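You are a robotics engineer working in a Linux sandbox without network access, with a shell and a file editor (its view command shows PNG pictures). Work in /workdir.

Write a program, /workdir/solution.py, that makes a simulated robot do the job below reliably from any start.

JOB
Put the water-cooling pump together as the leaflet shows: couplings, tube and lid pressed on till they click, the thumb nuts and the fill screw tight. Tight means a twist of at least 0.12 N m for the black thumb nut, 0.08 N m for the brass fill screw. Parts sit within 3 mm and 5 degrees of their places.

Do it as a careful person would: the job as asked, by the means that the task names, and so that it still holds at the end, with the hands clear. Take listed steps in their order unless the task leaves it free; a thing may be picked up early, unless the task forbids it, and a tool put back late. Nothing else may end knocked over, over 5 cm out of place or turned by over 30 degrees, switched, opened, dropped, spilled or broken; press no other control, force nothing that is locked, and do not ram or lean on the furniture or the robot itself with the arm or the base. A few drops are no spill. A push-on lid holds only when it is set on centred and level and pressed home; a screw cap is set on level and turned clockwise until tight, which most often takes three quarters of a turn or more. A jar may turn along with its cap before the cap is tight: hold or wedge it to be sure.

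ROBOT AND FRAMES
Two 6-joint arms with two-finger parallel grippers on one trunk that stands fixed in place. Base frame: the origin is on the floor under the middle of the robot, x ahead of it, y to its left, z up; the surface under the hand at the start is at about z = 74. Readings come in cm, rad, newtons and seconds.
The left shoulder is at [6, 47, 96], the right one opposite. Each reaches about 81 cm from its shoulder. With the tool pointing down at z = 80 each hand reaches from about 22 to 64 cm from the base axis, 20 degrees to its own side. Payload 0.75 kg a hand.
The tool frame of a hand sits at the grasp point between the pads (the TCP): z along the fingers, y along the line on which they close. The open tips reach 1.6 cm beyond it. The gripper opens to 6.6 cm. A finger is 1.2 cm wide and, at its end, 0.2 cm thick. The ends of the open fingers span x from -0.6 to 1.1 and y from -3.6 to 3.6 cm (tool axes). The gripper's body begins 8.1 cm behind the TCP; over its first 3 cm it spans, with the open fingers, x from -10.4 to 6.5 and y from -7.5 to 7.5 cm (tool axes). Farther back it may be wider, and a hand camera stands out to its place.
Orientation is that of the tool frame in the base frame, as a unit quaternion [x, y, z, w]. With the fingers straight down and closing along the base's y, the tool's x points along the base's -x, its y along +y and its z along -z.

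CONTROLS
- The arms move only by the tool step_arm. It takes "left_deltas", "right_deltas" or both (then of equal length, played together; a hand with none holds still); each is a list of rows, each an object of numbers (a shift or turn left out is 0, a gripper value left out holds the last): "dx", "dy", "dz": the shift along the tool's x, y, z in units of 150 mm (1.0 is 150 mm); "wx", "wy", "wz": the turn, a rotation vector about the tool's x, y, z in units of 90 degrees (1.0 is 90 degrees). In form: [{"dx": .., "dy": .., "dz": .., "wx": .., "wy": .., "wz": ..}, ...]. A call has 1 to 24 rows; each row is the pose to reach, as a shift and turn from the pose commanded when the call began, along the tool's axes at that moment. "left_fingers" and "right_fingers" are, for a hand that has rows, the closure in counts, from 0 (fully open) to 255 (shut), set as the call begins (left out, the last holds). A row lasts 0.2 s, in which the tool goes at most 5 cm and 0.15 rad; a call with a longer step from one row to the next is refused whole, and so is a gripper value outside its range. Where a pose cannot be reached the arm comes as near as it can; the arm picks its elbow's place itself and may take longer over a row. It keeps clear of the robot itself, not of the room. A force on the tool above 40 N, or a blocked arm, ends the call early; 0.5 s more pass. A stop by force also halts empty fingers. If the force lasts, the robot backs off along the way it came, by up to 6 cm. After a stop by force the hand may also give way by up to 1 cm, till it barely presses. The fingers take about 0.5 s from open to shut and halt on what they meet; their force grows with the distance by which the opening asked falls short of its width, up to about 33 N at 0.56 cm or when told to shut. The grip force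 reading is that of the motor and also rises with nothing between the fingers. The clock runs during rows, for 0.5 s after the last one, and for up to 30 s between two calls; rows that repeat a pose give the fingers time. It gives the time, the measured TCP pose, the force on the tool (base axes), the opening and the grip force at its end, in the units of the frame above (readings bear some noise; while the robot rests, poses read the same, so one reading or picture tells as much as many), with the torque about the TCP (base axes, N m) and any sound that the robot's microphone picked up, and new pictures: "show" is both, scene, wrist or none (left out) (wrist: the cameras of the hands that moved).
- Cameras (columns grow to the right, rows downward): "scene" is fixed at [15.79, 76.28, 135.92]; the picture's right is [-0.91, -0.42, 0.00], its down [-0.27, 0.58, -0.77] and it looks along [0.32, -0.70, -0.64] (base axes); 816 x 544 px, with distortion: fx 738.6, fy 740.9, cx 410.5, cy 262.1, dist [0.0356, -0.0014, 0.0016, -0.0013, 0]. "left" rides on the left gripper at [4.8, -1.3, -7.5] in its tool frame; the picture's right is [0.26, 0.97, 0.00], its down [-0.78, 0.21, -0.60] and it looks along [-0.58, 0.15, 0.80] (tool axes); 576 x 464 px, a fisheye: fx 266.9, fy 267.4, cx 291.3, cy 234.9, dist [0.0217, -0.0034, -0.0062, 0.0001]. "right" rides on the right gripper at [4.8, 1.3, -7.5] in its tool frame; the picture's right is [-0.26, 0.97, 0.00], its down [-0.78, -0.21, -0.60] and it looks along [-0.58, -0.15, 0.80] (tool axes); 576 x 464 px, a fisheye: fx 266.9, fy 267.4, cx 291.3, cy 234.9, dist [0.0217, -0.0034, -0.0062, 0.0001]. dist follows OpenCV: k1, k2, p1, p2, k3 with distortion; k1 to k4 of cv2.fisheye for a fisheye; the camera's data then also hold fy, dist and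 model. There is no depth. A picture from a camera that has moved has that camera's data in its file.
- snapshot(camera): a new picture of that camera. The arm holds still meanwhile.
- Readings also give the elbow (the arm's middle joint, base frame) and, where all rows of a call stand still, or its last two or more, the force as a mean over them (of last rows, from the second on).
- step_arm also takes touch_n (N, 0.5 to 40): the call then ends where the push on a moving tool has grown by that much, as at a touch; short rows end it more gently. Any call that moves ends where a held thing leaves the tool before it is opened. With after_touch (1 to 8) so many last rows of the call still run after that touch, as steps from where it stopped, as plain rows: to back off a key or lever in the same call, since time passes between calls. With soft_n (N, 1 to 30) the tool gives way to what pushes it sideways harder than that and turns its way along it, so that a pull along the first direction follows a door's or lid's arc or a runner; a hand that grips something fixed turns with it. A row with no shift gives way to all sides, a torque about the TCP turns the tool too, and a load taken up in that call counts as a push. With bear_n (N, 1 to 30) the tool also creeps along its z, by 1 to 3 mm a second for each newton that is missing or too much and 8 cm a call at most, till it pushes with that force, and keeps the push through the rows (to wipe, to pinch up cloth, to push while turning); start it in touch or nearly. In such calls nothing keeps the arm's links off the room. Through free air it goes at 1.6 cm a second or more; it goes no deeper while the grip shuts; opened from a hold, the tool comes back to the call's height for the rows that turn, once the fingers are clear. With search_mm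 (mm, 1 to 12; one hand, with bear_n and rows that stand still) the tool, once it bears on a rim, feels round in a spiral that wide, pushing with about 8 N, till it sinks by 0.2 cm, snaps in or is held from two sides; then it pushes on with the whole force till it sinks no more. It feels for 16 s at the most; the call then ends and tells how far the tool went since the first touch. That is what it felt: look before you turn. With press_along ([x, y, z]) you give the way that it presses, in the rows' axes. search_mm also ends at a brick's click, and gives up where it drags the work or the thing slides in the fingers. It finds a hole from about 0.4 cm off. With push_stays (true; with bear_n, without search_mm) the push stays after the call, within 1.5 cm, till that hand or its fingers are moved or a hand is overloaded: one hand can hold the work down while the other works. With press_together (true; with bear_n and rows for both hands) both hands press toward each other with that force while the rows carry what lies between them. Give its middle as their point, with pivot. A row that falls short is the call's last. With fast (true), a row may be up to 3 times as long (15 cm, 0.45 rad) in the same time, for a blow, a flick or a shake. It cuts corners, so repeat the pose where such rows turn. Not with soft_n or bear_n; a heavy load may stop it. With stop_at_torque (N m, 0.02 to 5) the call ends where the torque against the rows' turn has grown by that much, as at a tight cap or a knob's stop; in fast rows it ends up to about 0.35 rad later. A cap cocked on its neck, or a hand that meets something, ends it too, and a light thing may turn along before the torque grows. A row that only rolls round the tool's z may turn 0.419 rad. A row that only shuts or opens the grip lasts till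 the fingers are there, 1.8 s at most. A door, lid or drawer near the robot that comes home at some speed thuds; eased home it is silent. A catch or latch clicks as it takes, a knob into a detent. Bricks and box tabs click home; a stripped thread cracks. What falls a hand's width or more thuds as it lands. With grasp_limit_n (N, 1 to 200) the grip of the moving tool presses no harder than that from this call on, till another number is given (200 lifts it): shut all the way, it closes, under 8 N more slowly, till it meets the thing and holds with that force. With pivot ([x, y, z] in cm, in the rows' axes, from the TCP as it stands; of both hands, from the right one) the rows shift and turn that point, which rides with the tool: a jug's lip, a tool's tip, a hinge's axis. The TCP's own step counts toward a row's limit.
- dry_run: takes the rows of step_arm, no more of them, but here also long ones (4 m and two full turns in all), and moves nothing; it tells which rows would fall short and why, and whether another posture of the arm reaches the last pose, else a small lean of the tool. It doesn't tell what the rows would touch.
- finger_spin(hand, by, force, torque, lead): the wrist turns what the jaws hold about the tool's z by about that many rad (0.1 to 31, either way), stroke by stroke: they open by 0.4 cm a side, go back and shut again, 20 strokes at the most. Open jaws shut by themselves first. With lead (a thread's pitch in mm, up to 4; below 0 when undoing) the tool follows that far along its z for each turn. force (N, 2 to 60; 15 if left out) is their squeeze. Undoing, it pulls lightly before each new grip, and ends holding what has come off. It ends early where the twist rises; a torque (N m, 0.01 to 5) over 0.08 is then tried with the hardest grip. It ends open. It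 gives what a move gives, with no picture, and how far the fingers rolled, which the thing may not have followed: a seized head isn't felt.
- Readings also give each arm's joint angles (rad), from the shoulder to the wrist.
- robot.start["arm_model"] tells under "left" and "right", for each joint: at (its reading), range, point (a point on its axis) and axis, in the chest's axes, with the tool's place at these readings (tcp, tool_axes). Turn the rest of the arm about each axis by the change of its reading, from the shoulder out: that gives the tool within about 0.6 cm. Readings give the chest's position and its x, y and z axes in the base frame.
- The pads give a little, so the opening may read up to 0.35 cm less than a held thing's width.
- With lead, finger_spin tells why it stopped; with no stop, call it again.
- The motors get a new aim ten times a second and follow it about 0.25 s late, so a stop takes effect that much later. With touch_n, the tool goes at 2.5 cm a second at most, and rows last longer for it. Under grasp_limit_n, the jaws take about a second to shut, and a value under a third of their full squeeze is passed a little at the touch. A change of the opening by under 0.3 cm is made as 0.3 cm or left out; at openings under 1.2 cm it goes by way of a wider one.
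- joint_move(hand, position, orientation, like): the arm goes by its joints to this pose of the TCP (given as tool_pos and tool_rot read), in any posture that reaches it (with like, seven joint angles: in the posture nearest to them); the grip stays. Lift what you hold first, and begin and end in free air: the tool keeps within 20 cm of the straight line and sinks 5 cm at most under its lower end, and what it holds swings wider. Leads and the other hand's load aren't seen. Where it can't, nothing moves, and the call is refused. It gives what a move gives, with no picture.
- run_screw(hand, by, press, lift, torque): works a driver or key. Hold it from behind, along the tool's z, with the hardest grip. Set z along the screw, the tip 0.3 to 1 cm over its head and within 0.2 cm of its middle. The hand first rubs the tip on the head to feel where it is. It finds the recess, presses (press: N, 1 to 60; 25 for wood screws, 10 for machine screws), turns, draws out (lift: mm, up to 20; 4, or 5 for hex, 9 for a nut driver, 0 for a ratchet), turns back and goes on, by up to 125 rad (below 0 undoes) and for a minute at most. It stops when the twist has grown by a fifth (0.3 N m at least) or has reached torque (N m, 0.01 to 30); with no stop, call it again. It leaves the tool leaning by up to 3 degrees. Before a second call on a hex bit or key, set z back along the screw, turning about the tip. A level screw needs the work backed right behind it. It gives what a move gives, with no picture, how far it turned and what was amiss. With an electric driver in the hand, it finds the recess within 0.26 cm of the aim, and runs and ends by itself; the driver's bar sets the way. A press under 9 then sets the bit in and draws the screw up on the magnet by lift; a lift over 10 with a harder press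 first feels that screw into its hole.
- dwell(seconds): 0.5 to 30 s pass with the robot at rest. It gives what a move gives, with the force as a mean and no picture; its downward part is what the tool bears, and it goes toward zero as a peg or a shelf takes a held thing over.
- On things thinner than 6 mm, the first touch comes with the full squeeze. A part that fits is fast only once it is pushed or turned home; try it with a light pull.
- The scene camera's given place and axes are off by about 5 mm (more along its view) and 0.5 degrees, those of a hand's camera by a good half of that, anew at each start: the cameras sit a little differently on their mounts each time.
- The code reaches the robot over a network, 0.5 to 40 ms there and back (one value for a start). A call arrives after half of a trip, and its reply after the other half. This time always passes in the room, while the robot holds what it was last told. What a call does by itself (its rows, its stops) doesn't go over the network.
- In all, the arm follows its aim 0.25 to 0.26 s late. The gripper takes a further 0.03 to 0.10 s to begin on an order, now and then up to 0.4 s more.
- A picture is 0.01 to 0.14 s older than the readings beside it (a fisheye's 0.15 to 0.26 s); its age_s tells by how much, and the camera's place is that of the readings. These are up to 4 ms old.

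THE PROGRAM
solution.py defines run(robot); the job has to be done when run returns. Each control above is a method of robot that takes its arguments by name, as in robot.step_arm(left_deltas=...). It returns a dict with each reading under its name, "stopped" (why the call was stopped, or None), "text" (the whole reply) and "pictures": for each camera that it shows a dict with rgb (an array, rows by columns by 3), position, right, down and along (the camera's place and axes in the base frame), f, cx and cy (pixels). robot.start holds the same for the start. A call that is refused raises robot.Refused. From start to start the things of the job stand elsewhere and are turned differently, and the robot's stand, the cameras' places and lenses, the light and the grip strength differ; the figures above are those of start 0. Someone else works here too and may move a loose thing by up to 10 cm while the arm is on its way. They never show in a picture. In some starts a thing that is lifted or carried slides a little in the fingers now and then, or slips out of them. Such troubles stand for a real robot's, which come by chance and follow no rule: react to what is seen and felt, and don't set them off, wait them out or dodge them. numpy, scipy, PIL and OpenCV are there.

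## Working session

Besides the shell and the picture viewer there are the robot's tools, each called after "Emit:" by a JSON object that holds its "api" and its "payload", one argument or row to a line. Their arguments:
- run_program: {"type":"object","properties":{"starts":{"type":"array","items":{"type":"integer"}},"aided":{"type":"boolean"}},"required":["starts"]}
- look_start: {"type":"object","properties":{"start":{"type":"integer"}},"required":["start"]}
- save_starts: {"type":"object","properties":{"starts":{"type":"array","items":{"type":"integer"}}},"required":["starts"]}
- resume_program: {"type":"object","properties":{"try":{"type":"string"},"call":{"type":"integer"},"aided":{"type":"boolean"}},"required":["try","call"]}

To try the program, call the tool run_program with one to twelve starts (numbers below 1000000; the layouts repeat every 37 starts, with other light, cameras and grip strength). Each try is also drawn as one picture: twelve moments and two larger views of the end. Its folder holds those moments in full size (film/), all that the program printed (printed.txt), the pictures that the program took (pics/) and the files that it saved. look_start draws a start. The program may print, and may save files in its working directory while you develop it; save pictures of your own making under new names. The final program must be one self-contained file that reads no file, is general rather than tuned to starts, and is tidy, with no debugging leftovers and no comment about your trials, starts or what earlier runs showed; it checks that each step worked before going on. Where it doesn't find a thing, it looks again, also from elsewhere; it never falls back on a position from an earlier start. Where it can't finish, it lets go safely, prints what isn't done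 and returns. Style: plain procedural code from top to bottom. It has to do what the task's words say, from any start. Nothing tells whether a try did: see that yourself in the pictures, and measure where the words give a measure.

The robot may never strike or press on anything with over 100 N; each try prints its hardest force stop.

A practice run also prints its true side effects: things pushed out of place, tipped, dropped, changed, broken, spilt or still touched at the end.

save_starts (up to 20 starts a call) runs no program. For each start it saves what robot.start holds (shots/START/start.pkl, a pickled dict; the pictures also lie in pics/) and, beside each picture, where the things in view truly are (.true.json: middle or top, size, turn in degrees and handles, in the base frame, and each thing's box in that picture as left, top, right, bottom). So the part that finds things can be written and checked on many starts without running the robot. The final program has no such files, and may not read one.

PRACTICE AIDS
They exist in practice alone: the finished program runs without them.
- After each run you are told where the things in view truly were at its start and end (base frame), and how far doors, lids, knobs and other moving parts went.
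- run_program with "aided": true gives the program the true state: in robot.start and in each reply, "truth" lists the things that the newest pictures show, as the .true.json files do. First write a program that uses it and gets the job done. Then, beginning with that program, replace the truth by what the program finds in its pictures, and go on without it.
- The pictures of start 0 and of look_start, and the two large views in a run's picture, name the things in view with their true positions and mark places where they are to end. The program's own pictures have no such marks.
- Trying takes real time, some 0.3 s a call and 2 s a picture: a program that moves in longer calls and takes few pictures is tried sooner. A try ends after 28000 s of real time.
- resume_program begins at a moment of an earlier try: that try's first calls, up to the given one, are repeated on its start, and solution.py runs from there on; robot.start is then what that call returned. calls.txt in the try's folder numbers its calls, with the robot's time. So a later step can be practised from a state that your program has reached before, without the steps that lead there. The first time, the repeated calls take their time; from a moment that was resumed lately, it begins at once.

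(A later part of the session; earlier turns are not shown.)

View /workdir/v/a.png

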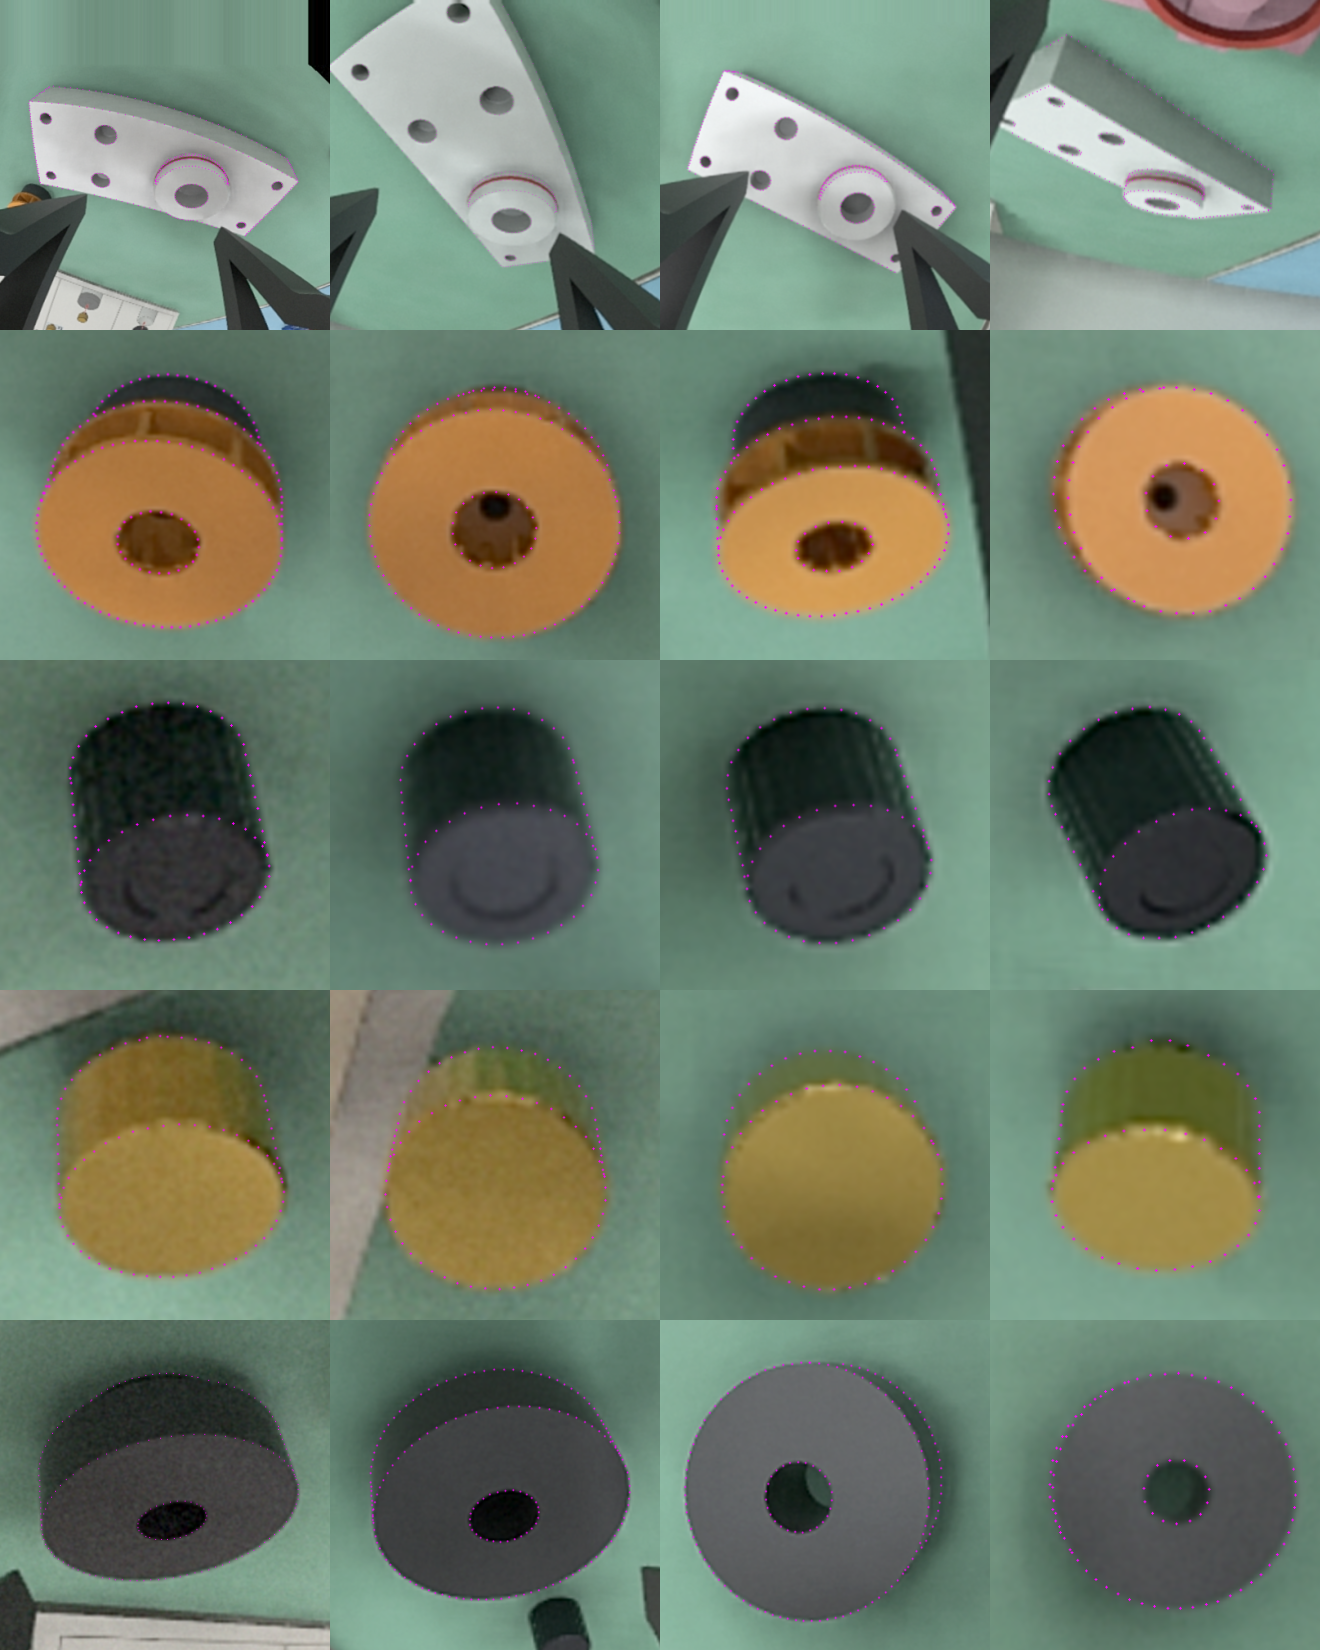

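View /workdir/v/b.png

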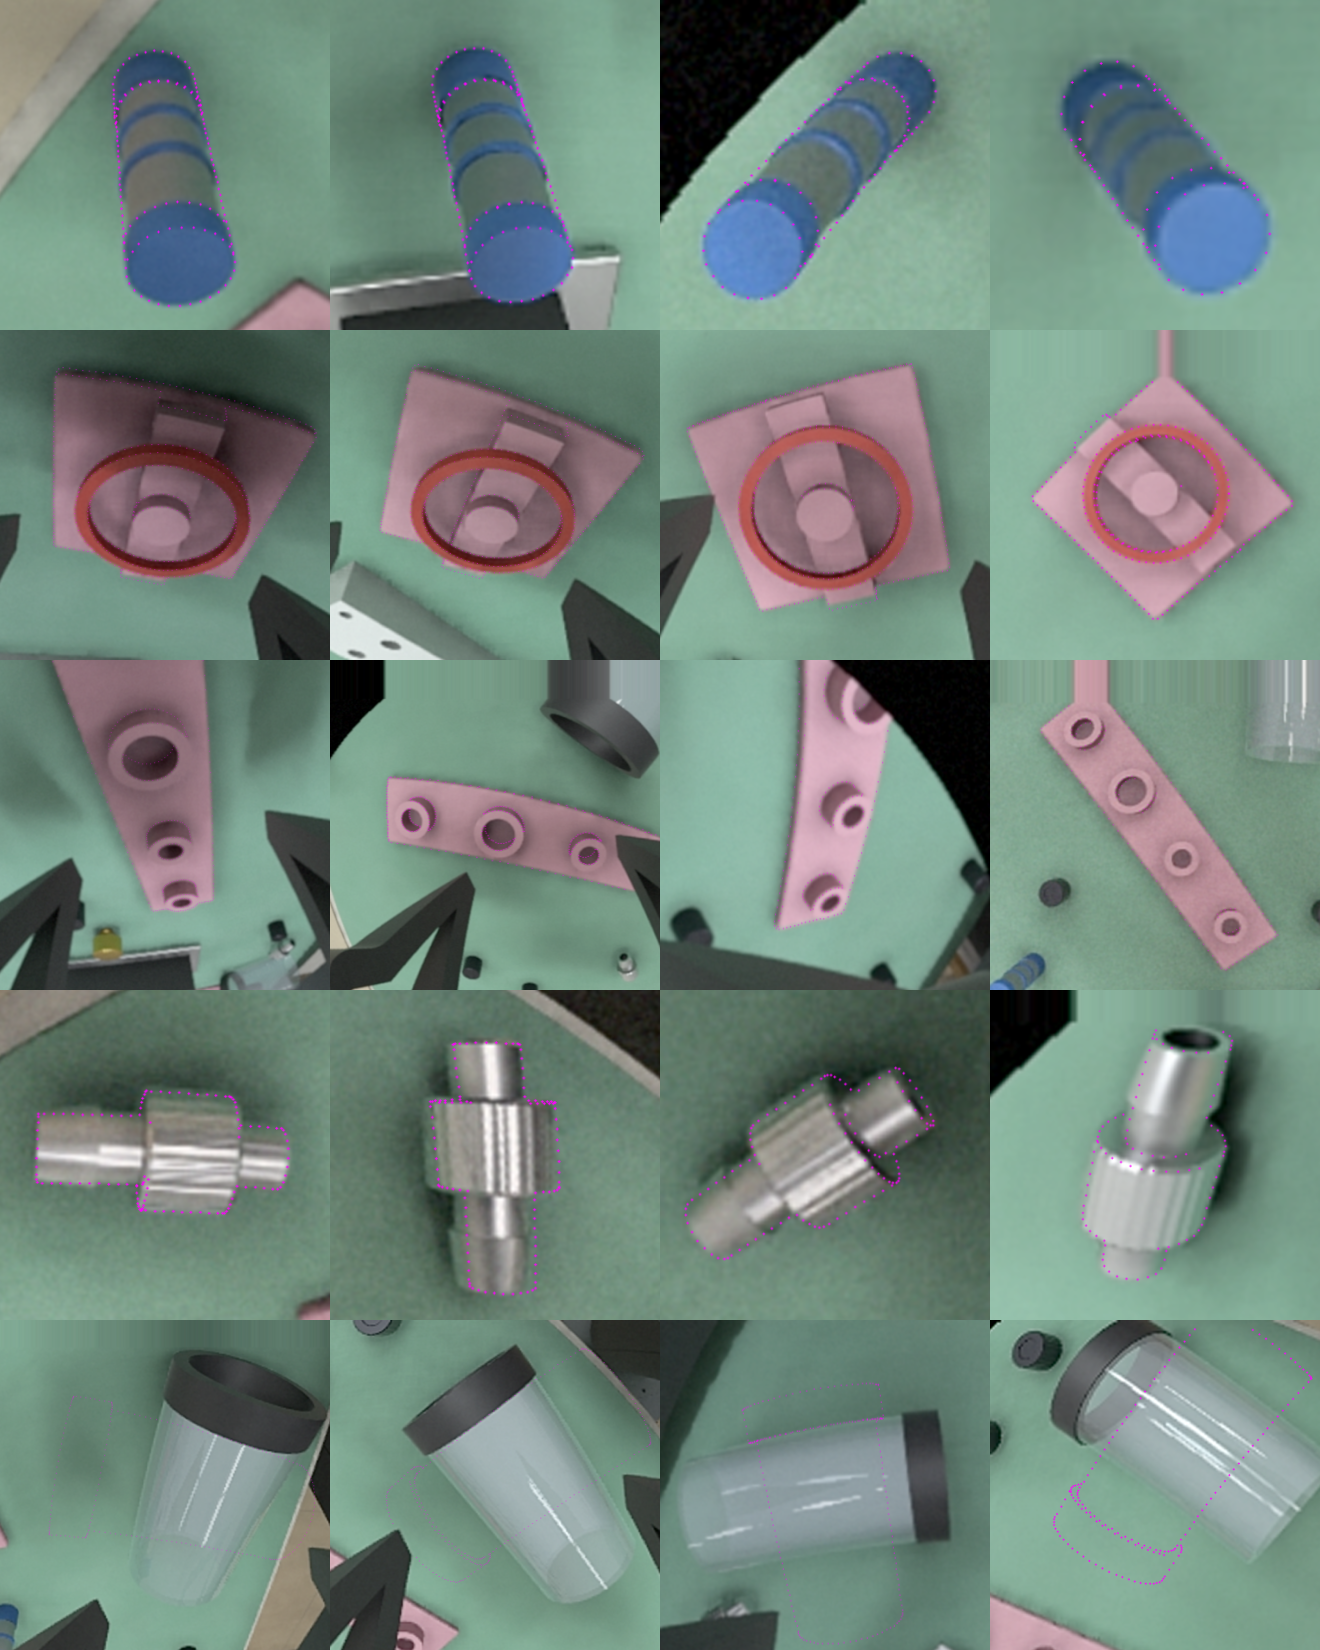

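```bash
cd /workdir && ls && wc -l src/*.py dv.py dev.py && cat src/a_geom.py src/b_models.py
```

```text
E.pkl
__pycache__
an1.py
an10.py
an11.py
an12.py
an13.py
an2.py
an3.py
an4.py
an5.py
an6.py
an7.py
an8.py
an9.py
arms.pkl
cal.pkl
cal0.pkl
cal1.pkl
dev.py
dv.py
lay.py
pics
runs
shots
solution.py
src
st.py
start0
v
   82 src/a_geom.py
   48 src/b_models.py
  323 src/c_vision.py
  137 src/d_arm.py
   74 dv.py
   75 dev.py
  739 total
import cv2
import numpy as np
from scipy.spatial.transform import Rotation

cv2.setNumThreads(1)

X, Y, Z = np.eye(3)
DEG = np.pi / 180


# ---------------------------------------------------------------- geometry

def norm(v):
    return float(np.linalg.norm(v))


def unit(v):
    return v / (np.linalg.norm(v, axis=-1, keepdims=True) + 1e-12)


def rot(w):
    return cv2.Rodrigues(np.asarray(w, float))[0]


def rotvec(R):
    return Rotation.from_matrix(R).as_rotvec()


def frame(p=(0, 0, 0), R=None):
    T = np.eye(4)
    T[:3, 3] = p
    if R is not None:
        T[:3, :3] = R
    return T


def inv(T):
    return frame(-T[:3, :3].T @ T[:3, 3], T[:3, :3].T)


def at(T, points):
    return np.asarray(points, float) @ T[:3, :3].T + T[:3, 3]


def shifted(T, d):
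    return frame(T[:3, 3] + d, T[:3, :3])


def twisted(T, twist, centre):
    """T turned by twist[3:] about centre, then shifted by twist[:3]."""
    R = rot(twist[3:])
    return frame(centre + twist[:3] + R @ (T[:3, 3] - centre), R @ T[:3, :3])


def gap(A, B):
    """Shift and turn that lead from pose A to pose B."""
    return np.r_[B[:3, 3] - A[:3, 3], rotvec(B[:3, :3] @ A[:3, :3].T)]


def align(a, b):
    """The smallest rotation that turns direction a into b."""
    axis = np.cross(a, b)
    if norm(axis) < 1e-9 and a @ b < 0:
        return rot(unit(np.cross(a, X if abs(a[0]) < 0.9 else Y)) * np.pi)
    return rot(unit(axis) * np.arctan2(norm(axis), a @ b))


def heading(v):
    return float(np.arctan2(v[1], v[0]))


def way(angle):
    return np.array([np.cos(angle), np.sin(angle), 0.0])


def wrap(angle):
    return (angle + np.pi) % (2 * np.pi) - np.pi


def angle_between(a, b):
    return float(np.arctan2(norm(np.cross(a, b)), a @ b))


# ---------------------------------------------------------------- the parts (cm, z up, foot at z = 0)

MAT = np.array([84.0, 128, 102])
# Colour facing up, colour facing sideways, and how much of the brightness is mere reflection.
LOOKS = {
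    "black": (50, 48, 54, 20, 27, 24, 0),
    "hole": (14, 14, 15, 14, 14, 15, 0),
    "pit": (85, 87, 85, 85, 87, 85, 0),
    "white": (192, 192, 192, 128, 140, 132, 0),
    "steel": (165, 165, 168, 84, 128, 102, 0.5),
    "bright": (170, 170, 172, 50, 52, 52, 0),
    "chrome": (150, 150, 152, 115, 125, 120, 1),
    "brass": (165, 132, 55, 80, 88, 30, 0.6),
    "orange": (195, 115, 45, 110, 68, 18, 0),
    "brown": (70, 40, 12, 70, 40, 12, 0),
    "red": (160, 48, 42, 105, 32, 28, 0),
    "blue": (52, 92, 165, 30, 62, 108, 0),
    "mesh": (70, 88, 85, 62, 80, 75, 0),
    "clear": (120, 140, 143, 112, 135, 136, 0.3),
    "pink": (160, 105, 125, 105, 70, 80, 0),
}


def box(length, width, z0, z1, look):
    half = np.array([length / 2, width / 2, 0])
    return {"low": -half + z0 * Z, "high": half + z1 * Z, "look": look}


def drum(diameter, z0, z1, look, xy=(0, 0), bore=0.0):
    return {"r": diameter / 2, "bore": bore / 2, "z": (z0, z1), "xy": np.array(xy, float), "look": look}


def spot(diameter, z, look, xy=(0, 0)):
    return drum(diameter, z, z, look, xy)


# The finger on the tool's +y side, with y counted from its pad.
FINGER_LINES = [((0.835, 0, 1.6), (-0.13, 0, 1.6), 8, 0.12, 0.85),
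                ((-0.13, 0, 1.6), (-2.396, 0.61, -4.8), 16, 0.03, 0.7),
                ((0.835, 0.23, 1.6), (1.828, 2.21, -3.2), 16, 0.03, 0.7)]
FINGER_BODIES = [[(0.835, 0, 1.6), (-0.13, 0, 1.6), (0.835, 0.23, 1.6), (-0.13, 0.23, 1.6), (1.9, 0.5, -3.4),
                  (1.9, 2.25, -3.3), (-2.36, 0.61, -4.8), (-2.36, 2.6, -4.8)],
                 [(x, y, z) for y in (0.6, 2.6) for x, z in ((1.9, -3.4), (2.65, -4.0), (2.85, -4.8), (1, -5))],
                 [(x, y, z) for y in (0.6, 3.0) for x, z in ((2.4, -5.2), (2.4, -7.5), (-2.3, -7.5), (-2.3, -4.8))]]

# How far each joint comes to rest from its aim after turning up and after turning down (rad).
LAG = np.array([[-6, -5, -13, -5, -1, -5], [6, 20, 4, 5, 8, 6]]) / 1000
```

```bash
cd /workdir && cat src/c_vision.py src/d_arm.py
```

```text
# ---------------------------------------------------------------- pictures

OPPONENT = np.array([[0.33, 0.34, 0.33], [1.2, -1.2, 0.0], [-0.6, -0.6, 1.2]], np.float32)


def prepare(shot):
    """A camera's reply with its pose and the colour gradients that the model fits use."""
    pic = {key: shot[key] for key in ("rgb", "f", "fy", "cx", "cy", "dist", "model")}
    axes = np.array([shot["right"], shot["down"], shot["along"]]).T
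    pic["T"] = frame(shot["position"], Rotation.from_matrix(axes).as_matrix())
    smooth = cv2.GaussianBlur(shot["rgb"].astype(np.float32), (0, 0), 0.8)
    colour = smooth @ OPPONENT.T
    colour[..., 1:] = cv2.GaussianBlur(colour[..., 1:], (0, 0), 0.7)
    pic["colour"] = colour
    pic["dx"] = cv2.Sobel(colour, cv2.CV_32F, 1, 0, scale=1 / 8)
    pic["dy"] = cv2.Sobel(colour, cv2.CV_32F, 0, 1, scale=1 / 8)
    lit = cv2.GaussianBlur(smooth.max(2), (0, 0), 2) > 9
    rows, cols = np.indices(lit.shape)
    if pic["model"] == "fisheye":
        radius = np.hypot(cols - pic["cx"], rows - pic["cy"])
        lit = radius < np.percentile(radius[lit], 99.5) - 6
    else:
        lit[:] = True
    lit[:3] = lit[-3:] = lit[:, :3] = lit[:, -3:] = False
    pic["free"] = lit.astype(np.uint8)
    return pic


def to_pixels(pic, v):
    """Pixels of directions given in the camera's own axes."""
    k = pic["dist"]
    if pic["model"] == "fisheye":
        r = np.hypot(v[..., 0], v[..., 1]) + 1e-9
        t = np.minimum(np.arctan2(r, v[..., 2]), 1.45)
        t2 = t * t
        s = t * (1 + t2 * (k[0] + t2 * (k[1] + t2 * (k[2] + t2 * k[3])))) / r
        x, y = v[..., 0] * s, v[..., 1] * s
    else:
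        depth = np.maximum(v[..., 2], 0.5 * np.hypot(v[..., 0], v[..., 1]) + 1e-6)
        a, b = v[..., 0] / depth, v[..., 1] / depth
        r2 = a * a + b * b
        s = 1 + r2 * (k[0] + r2 * (k[1] + r2 * k[4]))
        x = a * s + 2 * k[2] * a * b + k[3] * (r2 + 2 * a * a)
        y = b * s + k[2] * (r2 + 2 * b * b) + 2 * k[3] * a * b
    return np.stack([pic["cx"] + pic["f"] * x, pic["cy"] + pic["fy"] * y], -1)


def project(pic, points):
    return to_pixels(pic, (np.asarray(points, float) - pic["T"][:3, 3]) @ pic["T"][:3, :3])


def rays(pic, pixels):
    """Unit directions, in the base frame, of these pixels."""
    xy = (np.asarray(pixels, float) - [pic["cx"], pic["cy"]]) / [pic["f"], pic["fy"]]
    r = np.linalg.norm(xy, axis=-1, keepdims=True) + 1e-9
    k, t = pic["dist"], r
    for _ in range(5):
        t2 = t * t
        if pic["model"] == "fisheye":
            t = r / (1 + t2 * (k[0] + t2 * (k[1] + t2 * (k[2] + t2 * k[3]))))
        else:
            t = r / (1 + t2 * (k[0] + t2 * k[1]))
    if pic["model"] != "fisheye":
        t = np.arctan(t)
    return np.concatenate([xy / r * np.sin(t), np.cos(t)], -1) @ pic["T"][:3, :3].T


def on_level(pic, pixels, z):
    d, eye = rays(pic, pixels), pic["T"][:3, 3]
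    return eye + d * ((z - eye[2]) / np.minimum(d[..., 2:], -0.02))


def sample(image, pixels, mode=cv2.INTER_LINEAR):
    grid = np.asarray(pixels, np.float32)
    grid = grid.reshape(-1, grid.shape[-2] if grid.ndim > 2 else 1, 2)
    out = cv2.remap(image, grid, None, mode, borderValue=0)
    return out.reshape(np.shape(pixels)[:-1] + image.shape[2:])


def is_free(pic, pixels):
    return sample(pic["free"], pixels, cv2.INTER_NEAREST) > 0


# ---------------------------------------------------------------- models against pictures

def cast(shape, eye, d):
    """Distance, solid and outward normal where rays from eye first meet a shape (own axes)."""
    depth, which, normal = np.full(len(d), np.inf), np.full(len(d), -1), np.zeros((len(d), 3))
    d = np.where(np.abs(d) < 1e-9, 1e-9, d)
    flat = d[:, 0] ** 2 + d[:, 1] ** 2

    def keep(t, ok, index, normal_of):
        hit = np.flatnonzero(ok & (t < depth) & (t > 0))
        if len(hit):
            depth[hit], which[hit], normal[hit] = t[hit], index, normal_of(hit)

    for i, s in enumerate(shape):
        if "low" in s:
            a, b = (s["low"] - eye) / d, (s["high"] - eye) / d
            near = np.minimum(a, b)
            t, side = near.max(1), near.argmax(1)
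            keep(t, t < np.maximum(a, b).min(1), i, lambda h: -np.eye(3)[side[h]] * np.sign(d[h]))
            continue
        o = eye[:2] - s["xy"]
        z0, z1 = s["z"]
        along = d[:, :2] @ o
        for radius, sign in ((s["r"], -1), (s["bore"], 1)):
            if radius and z1 > z0:
                disc = along ** 2 - flat * (o @ o - radius ** 2)
                t = (-along + sign * np.sqrt(np.maximum(disc, 0))) / flat
                z = eye[2] + t * d[:, 2]
                keep(t, (disc > 0) & (z >= z0) & (z <= z1), i,
                     lambda h: np.c_[-sign * (o + t[h, None] * d[h, :2]) / radius, np.zeros(len(h))])
        if eye[2] > z1 or eye[2] < z0:
            up = eye[2] > z1
            t = ((z1 if up else z0) - eye[2]) / d[:, 2]
            r2 = o @ o + 2 * t * along + t * t * flat
            keep(t, (r2 <= s["r"] ** 2) & (r2 >= s["bore"] ** 2), i, lambda h: Z if up else -Z)
    return depth, which, normal


def outline(shape, eye, step):
    """Points and tangents along every rim, corner and silhouette line of a shape."""
    points, tangents = [], []

    def line(a, b):
        n = int(np.clip(norm(b - a) / step, 2, 40))
        points.append(a + np.outer((np.arange(n) + 0.5) / n, b - a))
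        tangents.append(np.tile(unit(b - a), (n, 1)))

    for s in shape:
        if "low" in s:
            ends = np.array([s["low"], s["high"]])
            for axis in range(3):
                for i, j in ((0, 0), (0, 1), (1, 0), (1, 1)):
                    a = ends[0].copy()
                    a[(axis + 1) % 3], a[(axis + 2) % 3] = ends[i, (axis + 1) % 3], ends[j, (axis + 2) % 3]
                    b = a.copy()
                    b[axis] = ends[1, axis]
                    line(a, b)
            continue
        z0, z1 = s["z"]
        for radius in (s["r"], s["bore"]):
            for z in {z0, z1} if radius else ():
                n = int(np.clip(2 * np.pi * radius / step, 10, 90))
                t = np.arange(n) * 2 * np.pi / n
                c, n_sin = np.cos(t), np.sin(t)
                points.append(np.c_[s["xy"][0] + radius * c, s["xy"][1] + radius * n_sin, np.full(n, z)])
                tangents.append(np.c_[-n_sin, c, np.zeros(n)])
        o = eye[:2] - s["xy"]
        if norm(o) > s["r"] and z1 - z0 > 0.25:
            for sign in (-1, 1):
                xy = s["xy"] + s["r"] * way(heading(o) + sign * np.arccos(s["r"] / norm(o)))[:2]
                line(np.r_[xy, z0], np.r_[xy, z1])
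    return np.vstack(points), np.vstack(tangents)


def paint(eye, d, things):
    """Distance, thing, expected colour and glossiness along rays through (shape, pose) things."""
    depth, owner = np.full(len(d), np.inf), np.full(len(d), -1)
    colour, gloss = np.tile(MAT, (len(d), 1)), np.zeros(len(d))
    for k, (shape, T) in enumerate(things):
        t, which, normal = cast(shape, at(inv(T), eye), d @ T[:3, :3])
        hit = np.flatnonzero(t < depth)
        looks = np.array([LOOKS[s["look"]] for s in shape])[which[hit]]
        up = np.clip(normal[hit] @ T[2, :3], 0, 1)[:, None]
        colour[hit] = looks[:, :3] * up + looks[:, 3:6] * (1 - up)
        depth[hit], owner[hit], gloss[hit] = t[hit], k, looks[:, 6]
    return depth, owner, colour, gloss


def edges(pic, shape, T, others=(), spacing=3.0):
    """The model's edge points that this picture should show, with the colour step across each."""
    if callable(shape):
        return shape(pic, T)
    eye = pic["T"][:3, 3]
    local, tangent = outline(shape, at(inv(T), eye), spacing * norm(T[:3, 3] - eye) / pic["f"])
    points = at(T, local)
    pixels = project(pic, points)
    inside = is_free(pic, pixels)
    total = len(points)
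    local, points, pixels, tangent = local[inside], points[inside], pixels[inside], tangent[inside]
    distance = np.linalg.norm(points - eye, axis=1)
    d = unit(points - eye)
    across = unit(np.cross(d, tangent @ T[:3, :3].T)) / pic["f"]
    probes = np.vstack([unit(d + k * across) for k in (0.05, -0.05, 1.2, -1.2)])
    depth, owner, colour, gloss = (v.reshape((4, len(d)) + v.shape[1:])
                                   for v in paint(eye, probes, [(shape, T), *others]))
    seen = ((owner[:2] == 0) & (np.abs(depth[:2] - distance) < 0.03 + 0.012 * distance)).any(0)
    seen &= depth[:2].min(0) > distance - 0.03 - 0.012 * distance
    step = (colour[2] - colour[3]) @ OPPONENT.T
    contrast = np.linalg.norm(step, axis=1)
    seen &= (contrast > 9) & (np.abs(colour[0] - colour[1]).sum(1) > 8)
    normal = project(pic, eye + d + across) - pixels
    along = project(pic, points + 0.01 * tangent @ T[:3, :3].T) - pixels
    perp = unit(along[:, ::-1] * [1, -1])
    normal = perp * np.sign((perp * normal).sum(1, keepdims=True))
    found = {"local": local, "pixels": pixels, "normal": normal, "step": unit(step),
             "contrast": contrast, "gloss": gloss[2:].max(0)}
    found = {key: v[seen] for key, v in found.items()}
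    found["inside"] = inside.sum() / total
    return found


def response(pic, e, pixels):
    """How well the gradient at pixels (edge point by candidate) agrees with each expected step."""
    dx, dy = sample(pic["dx"], pixels), sample(pic["dy"], pixels)
    nx, ny = e["normal"][:, 0, None, None], e["normal"][:, 1, None, None]
    g, sideways = dx * nx + dy * ny, dx * ny - dy * nx
    step, gloss = e["step"][:, None, :], e["gloss"][:, None]
    match = (g * step).sum(2)
    match += gloss * (np.abs(g[..., 0]) * np.maximum(np.abs(step[..., 0]), 0.5) - g[..., 0] * step[..., 0])
    return match - 0.5 * np.linalg.norm(sideways, axis=2)


def agreement(e, match):
    return np.clip(match / (1.0 + 0.035 * e["contrast"][:, None]), 0, 1)


def slide(pic, shape, T, reach, others=()):
    """The best score of the model within reach pixels of T, and T swung about the camera to it."""
    e = edges(pic, shape, T, others, spacing=4.0)
    if len(e["local"]) < 10:
        return 0.0, T
    e = {key: v[::1 + len(e["local"]) // 160] for key, v in e.items() if key != "inside"}
    ticks = np.arange(-reach, reach + 0.1, 1.5)
    shifts = np.stack(np.meshgrid(ticks, ticks), -1).reshape(-1, 2)
    score = agreement(e, response(pic, e, e["pixels"][:, None] + shifts)).mean(0)
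    best = np.argmax(score - 0.03 * (shifts ** 2).sum(1) / reach ** 2)
    middle = e["pixels"].mean(0)
    swing = align(rays(pic, middle), rays(pic, middle + shifts[best]))
    eye, centre = pic["T"][:3, 3], at(T, e["local"].mean(0))
    return float(score[best]), shifted(T, eye + swing @ (centre - eye) - centre)


def measure(pic, e, T, reach):
    """Offsets along each edge point's normal to the edge that the picture shows, with weights."""
    pixels = project(pic, at(T, e["local"]))
    ticks = np.arange(-reach - 0.5, reach + 0.51, 0.5)
    match = response(pic, e, pixels[:, None] + ticks[:, None] * e["normal"][:, None])
    peak = (match[:, 1:-1] >= match[:, :-2]) & (match[:, 1:-1] > match[:, 2:])
    enough = 2.0 + 0.08 * e["contrast"][:, None]
    rank = np.where(peak, np.tanh(match[:, 1:-1] / enough), -1) * (1 - 0.35 * (ticks[1:-1] / reach) ** 2)
    k, i = np.arange(len(pixels)), rank.argmax(1) + 1
    a, b, c = match[k, i - 1], match[k, i], match[k, i + 1]
    offset = ticks[i] + 0.25 * np.clip((a - c) / np.minimum(a - 2 * b + c, -1e-6), -1, 1)
    weight = agreement(e, b[:, None])[:, 0] ** 2 * peak[k, i - 1]
    return pixels, offset, weight


def fit(pic, shape, T, prior, others=(), reaches=(6, 3, 2)):
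    """Pose of a shape from its edges. prior: pose, centre and covariance of shift and turn.

    Returns the pose, a score from 0 to 1, the number of edge points and the pose's covariance.
    """
    T0, centre0, cov = prior
    middle = at(inv(T0), centre0)
    stiffness = np.linalg.inv(cov)
    H = stiffness
    for reach in reaches:
        e = edges(pic, shape, T, others)
        if len(e["local"]) < 10:
            return T, 0.0, 0, cov
        for _ in range(3):
            pixels, offset, weight = measure(pic, e, T, reach)
            points, centre = at(T, e["local"]), at(T, middle)
            slope = np.stack([((project(pic, points + 0.01 * a) - pixels) * e["normal"]).sum(1) / 0.01
                              for a in (X, Y, Z)], 1)
            J = np.c_[slope, np.cross(points - centre, slope)]
            back = np.r_[centre0 - centre, rotvec(T0[:3, :3] @ T[:3, :3].T)]
            weight *= min(1.0, 60 / (weight.sum() + 1e-6)) / 0.6 ** 2
            twist = np.zeros(6)
            for scale in (0.7 * reach, 0.4 * reach, 0.3 * reach):
                w = weight / (1 + ((offset - J @ twist) / scale) ** 2) ** 2
                H = (J.T * w) @ J + stiffness
                twist = np.linalg.solve(H, (J.T * w) @ offset + stiffness @ back)
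            T = twisted(T, twist, centre)
    _, offset, weight = measure(pic, e, T, 2)
    score = float(np.mean(np.sqrt(weight) * np.clip(1.75 - np.abs(offset), 0, 1)))
    return T, score, len(offset), np.linalg.inv(H)


def finger_edges(width):
    """The outline of both finger tips at this opening, as a model in the tool frame."""
    def model(pic, T):
        local, tangent, inner = [], [], []
        for side in (1, -1):
            mirror, out = np.array([1, side, 1]), np.array([0, width / 2, 0])
            for a, b, count, start, end in FINGER_LINES:
                a, b = (np.array(a) + out) * mirror, (np.array(b) + out) * mirror
                local += list(a + np.outer(np.linspace(start, end, count), b - a))
                tangent += [unit(b - a)] * count
                inner += [(np.array([0, 0.5, -1]) + out) * mirror] * count
        local, n = np.array(local), len(local)
        pixels = project(pic, at(T, local))
        normal = unit((project(pic, at(T, local + 0.01 * np.array(tangent))) - pixels)[:, ::-1] * [1, -1])
        normal *= np.sign(((pixels - project(pic, at(T, inner))) * normal).sum(1, keepdims=True))
        return {"local": local, "pixels": pixels, "normal": normal, "step": np.tile(X, (n, 1)),
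                "contrast": np.full(n, 80.0), "gloss": np.zeros(n), "inside": 1.0}
    return model


def hull_mask(pic, points, grow):
    """The pixels covered by the convex body with these corners."""
    points = np.asarray(points, float)
    k = np.linspace(0, 1, 6)[:, None, None, None]
    dense = (points[:, None] * k + points[None] * (1 - k)).reshape(-1, 3)
    mask = np.zeros(pic["free"].shape, np.uint8)
    hull = cv2.convexHull(np.round(project(pic, dense)).astype(np.int32))
    cv2.fillConvexPoly(mask, hull, 1)
    if grow:
        cv2.polylines(mask, [hull], True, 1, 2 * grow)
    return mask > 0


def hide_fingers(pic, tool, width):
    for side in (1, -1):
        for piece, grow in zip(FINGER_BODIES, (3, 6, 6)):
            corners = (np.array(piece) + [0, width / 2, 0]) * [1, side, 1]
            pic["free"][hull_mask(pic, at(tool, corners), grow)] = 0
    pic["free"][385:] = 0


# ---------------------------------------------------------------- arm models

HANDS = ("left", "right")
JOINTS = [0, 1, 3, 4, 5, 6]
ARM = {}


def other(hand):
    return HANDS[1 - HANDS.index(hand)]


def spin(angle):
    c, s = np.cos(angle), np.sin(angle)
    return np.array([[c, -s, 0], [s, c, 0], [0, 0, 1]])


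def nod(angle):
    c, s = np.cos(angle), np.sin(angle)
    return np.array([[c, 0, s], [0, 1, 0], [-s, 0, c]])


def pointing(yaw, pitch=0.0):
    """Fingers down with the camera looking along yaw; pitch lifts the fingertips that way."""
    return spin(yaw) @ nod(np.pi - pitch)


def read_arm_model(start, hand):
    model = start["arm_model"][hand]
    points = np.array(model["point"])[JOINTS] + start["chest position"]
    upper, sign = points[2] - points[1], np.sign(model["axis"][0][2])
    signs = np.array([sign, 1, 1, sign, 1, sign])
    ARM[hand] = {
        "shoulder": points[1], "signs": signs, "range": np.sort(np.array(model["range"])[JOINTS] * signs[:, None]),
        "links": (norm(upper), norm(points[4] - points[2]),
                  norm(np.array(model["tcp"]) + start["chest position"] - points[4])),
        "crank": angle_between(upper, Z) * np.sign(upper @ way(sign * model["at"][0])) - model["at"][1],
        "zero": np.zeros(6), "lag": LAG.copy(), "held": None, "closure": 0}


def forward(hand, q):
    arm = ARM[hand]
    base = spin(q[0])
    forearm = base @ nod(q[1] + q[2])
    R = forearm @ spin(q[3]) @ nod(q[4]) @ spin(q[5])
    upper = base @ nod(q[1] + arm["crank"])[:, 2]
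    return frame(arm["shoulder"] + np.array([upper, forearm[:, 2], R[:, 2]]).T @ arm["links"], R)


def backward(hand, T):
    """Joint angles for a tool pose, elbow up and wrist bent down; stretched where it is too far."""
    arm = ARM[hand]
    a, b, c = arm["links"]
    wrist = T[:3, 3] - c * T[:3, 2] - arm["shoulder"]
    span = norm(wrist)
    bend = np.arccos(np.clip((span ** 2 - a * a - b * b) / (2 * a * b), -1, 1))
    upper = np.arccos(wrist[2] / span) - np.arctan2(b * np.sin(bend), a + b * np.cos(bend))
    R = (spin(heading(wrist)) @ nod(upper + bend)).T @ T[:3, :3]
    return np.array([heading(wrist), upper - arm["crank"], bend + arm["crank"], np.arctan2(R[1, 2], R[0, 2]),
                     np.arccos(np.clip(R[2, 2], -1, 1)), np.arctan2(R[2, 1], -R[2, 0])])


def jacobian(hand, q):
    T = forward(hand, q)
    return np.array([gap(T, forward(hand, q + 1e-4 * e)) / 1e-4 for e in np.eye(6)]).T


def joints_for(hand, T, margin=0.03):
    """The motor angles that truly put the tool at T, or None where that is out of reach."""
    true = backward(hand, T)
    q = true - ARM[hand]["zero"]
    low, high = ARM[hand]["range"].T
    within = (q > low + margin).all() and (q < high - margin).all()
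    return q if within and 0.27 < min(q[2], true[2]) < 2.7 and q[4] > 0.15 and abs(q[3]) < 2 else None


def tool(hand):
    """Where the tool truly is, by the last reading."""
    return forward(hand, ARM[hand]["q"] + ARM[hand]["zero"])


def radial(hand, p):
    return heading(p - ARM[hand]["shoulder"])


def stretch(hand, p):
    return norm((p - ARM[hand]["shoulder"])[:2])


def adjust(sightings, poses, hands):
    """Finds the motors' zero errors, the cameras' mounts and the poses of things on the table.

    A sighting is (hand, motor angles, key of the thing, its pose in the camera's frame, information).
    """
    keys = sorted({s[2] for s in sightings})
    start = {h: 12 * i for i, h in enumerate(hands)}
    start.update({k: 12 * len(hands) + 3 * i for i, k in enumerate(keys)})
    x = np.zeros(12 * len(hands) + 3 * len(keys))
    spread = np.r_[[0.03, 0.012, 0.012, 0.04, 0.04, 0.04, 0.025, 0.02, 0.035, 0.004, 0.004, 0.004] * len(hands),
                   [5, 5, 0.5] * len(keys)]
    for h in hands:
        x[start[h]:start[h] + 6] = ARM[h]["zero"]

    def mount(h, v):
        return twisted(ARM[h]["seen mount"], v, np.zeros(3))

    def thing(k, v):
        return twisted(poses[k], np.r_[v[:2], 0, 0, 0, v[2]], poses[k][:3, 3])

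    def miss(s, v):
        camera = forward(s[0], s[1] + v[:6]) @ mount(s[0], v[6:12])
        return gap(s[3], inv(camera) @ thing(s[2], v[12:]))

    for robust in (30, 10, 4, 3, 3):
        H, g = np.diag(spread ** -2.0), -x / spread ** 2
        for s in sightings:
            index = np.r_[start[s[0]] + np.arange(12), start[s[2]] + np.arange(3)]
            r = miss(s, x[index])
            J = np.array([miss(s, x[index] + 1e-5 * e) - r for e in np.eye(15)]).T / 1e-5
            W = s[4] / (1 + r @ s[4] @ r / robust ** 2)
            H[np.ix_(index, index)] += J.T @ W @ J
            g[index] -= J.T @ W @ r
        x += np.linalg.solve(H, g)
    for h in hands:
        ARM[h]["zero"] = x[start[h]:start[h] + 6]
        ARM[h]["mount"] = mount(h, x[start[h] + 6:start[h] + 12])
    return {k: thing(k, x[start[k]:start[k] + 3]) for k in keys}


def sighting(pic, key, T, cov):
    """What a fit tells about a thing's pose, in the frame of the camera."""
    turn = np.kron(np.eye(2), pic["T"][:3, :3].T)
    seen = inv(pic["T"]) @ T
    wobble = np.vstack([np.cross(np.eye(3), seen[:3, 3]).T, np.eye(3)]) * 0.002
    cov = turn @ cov @ turn.T + wobble @ wobble.T + np.diag([0.03, 0.03, 0.03, 0.002, 0.002, 0.002]) ** 2
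    return pic["hand"], pic["q"], key, seen, np.linalg.inv(cov)
```

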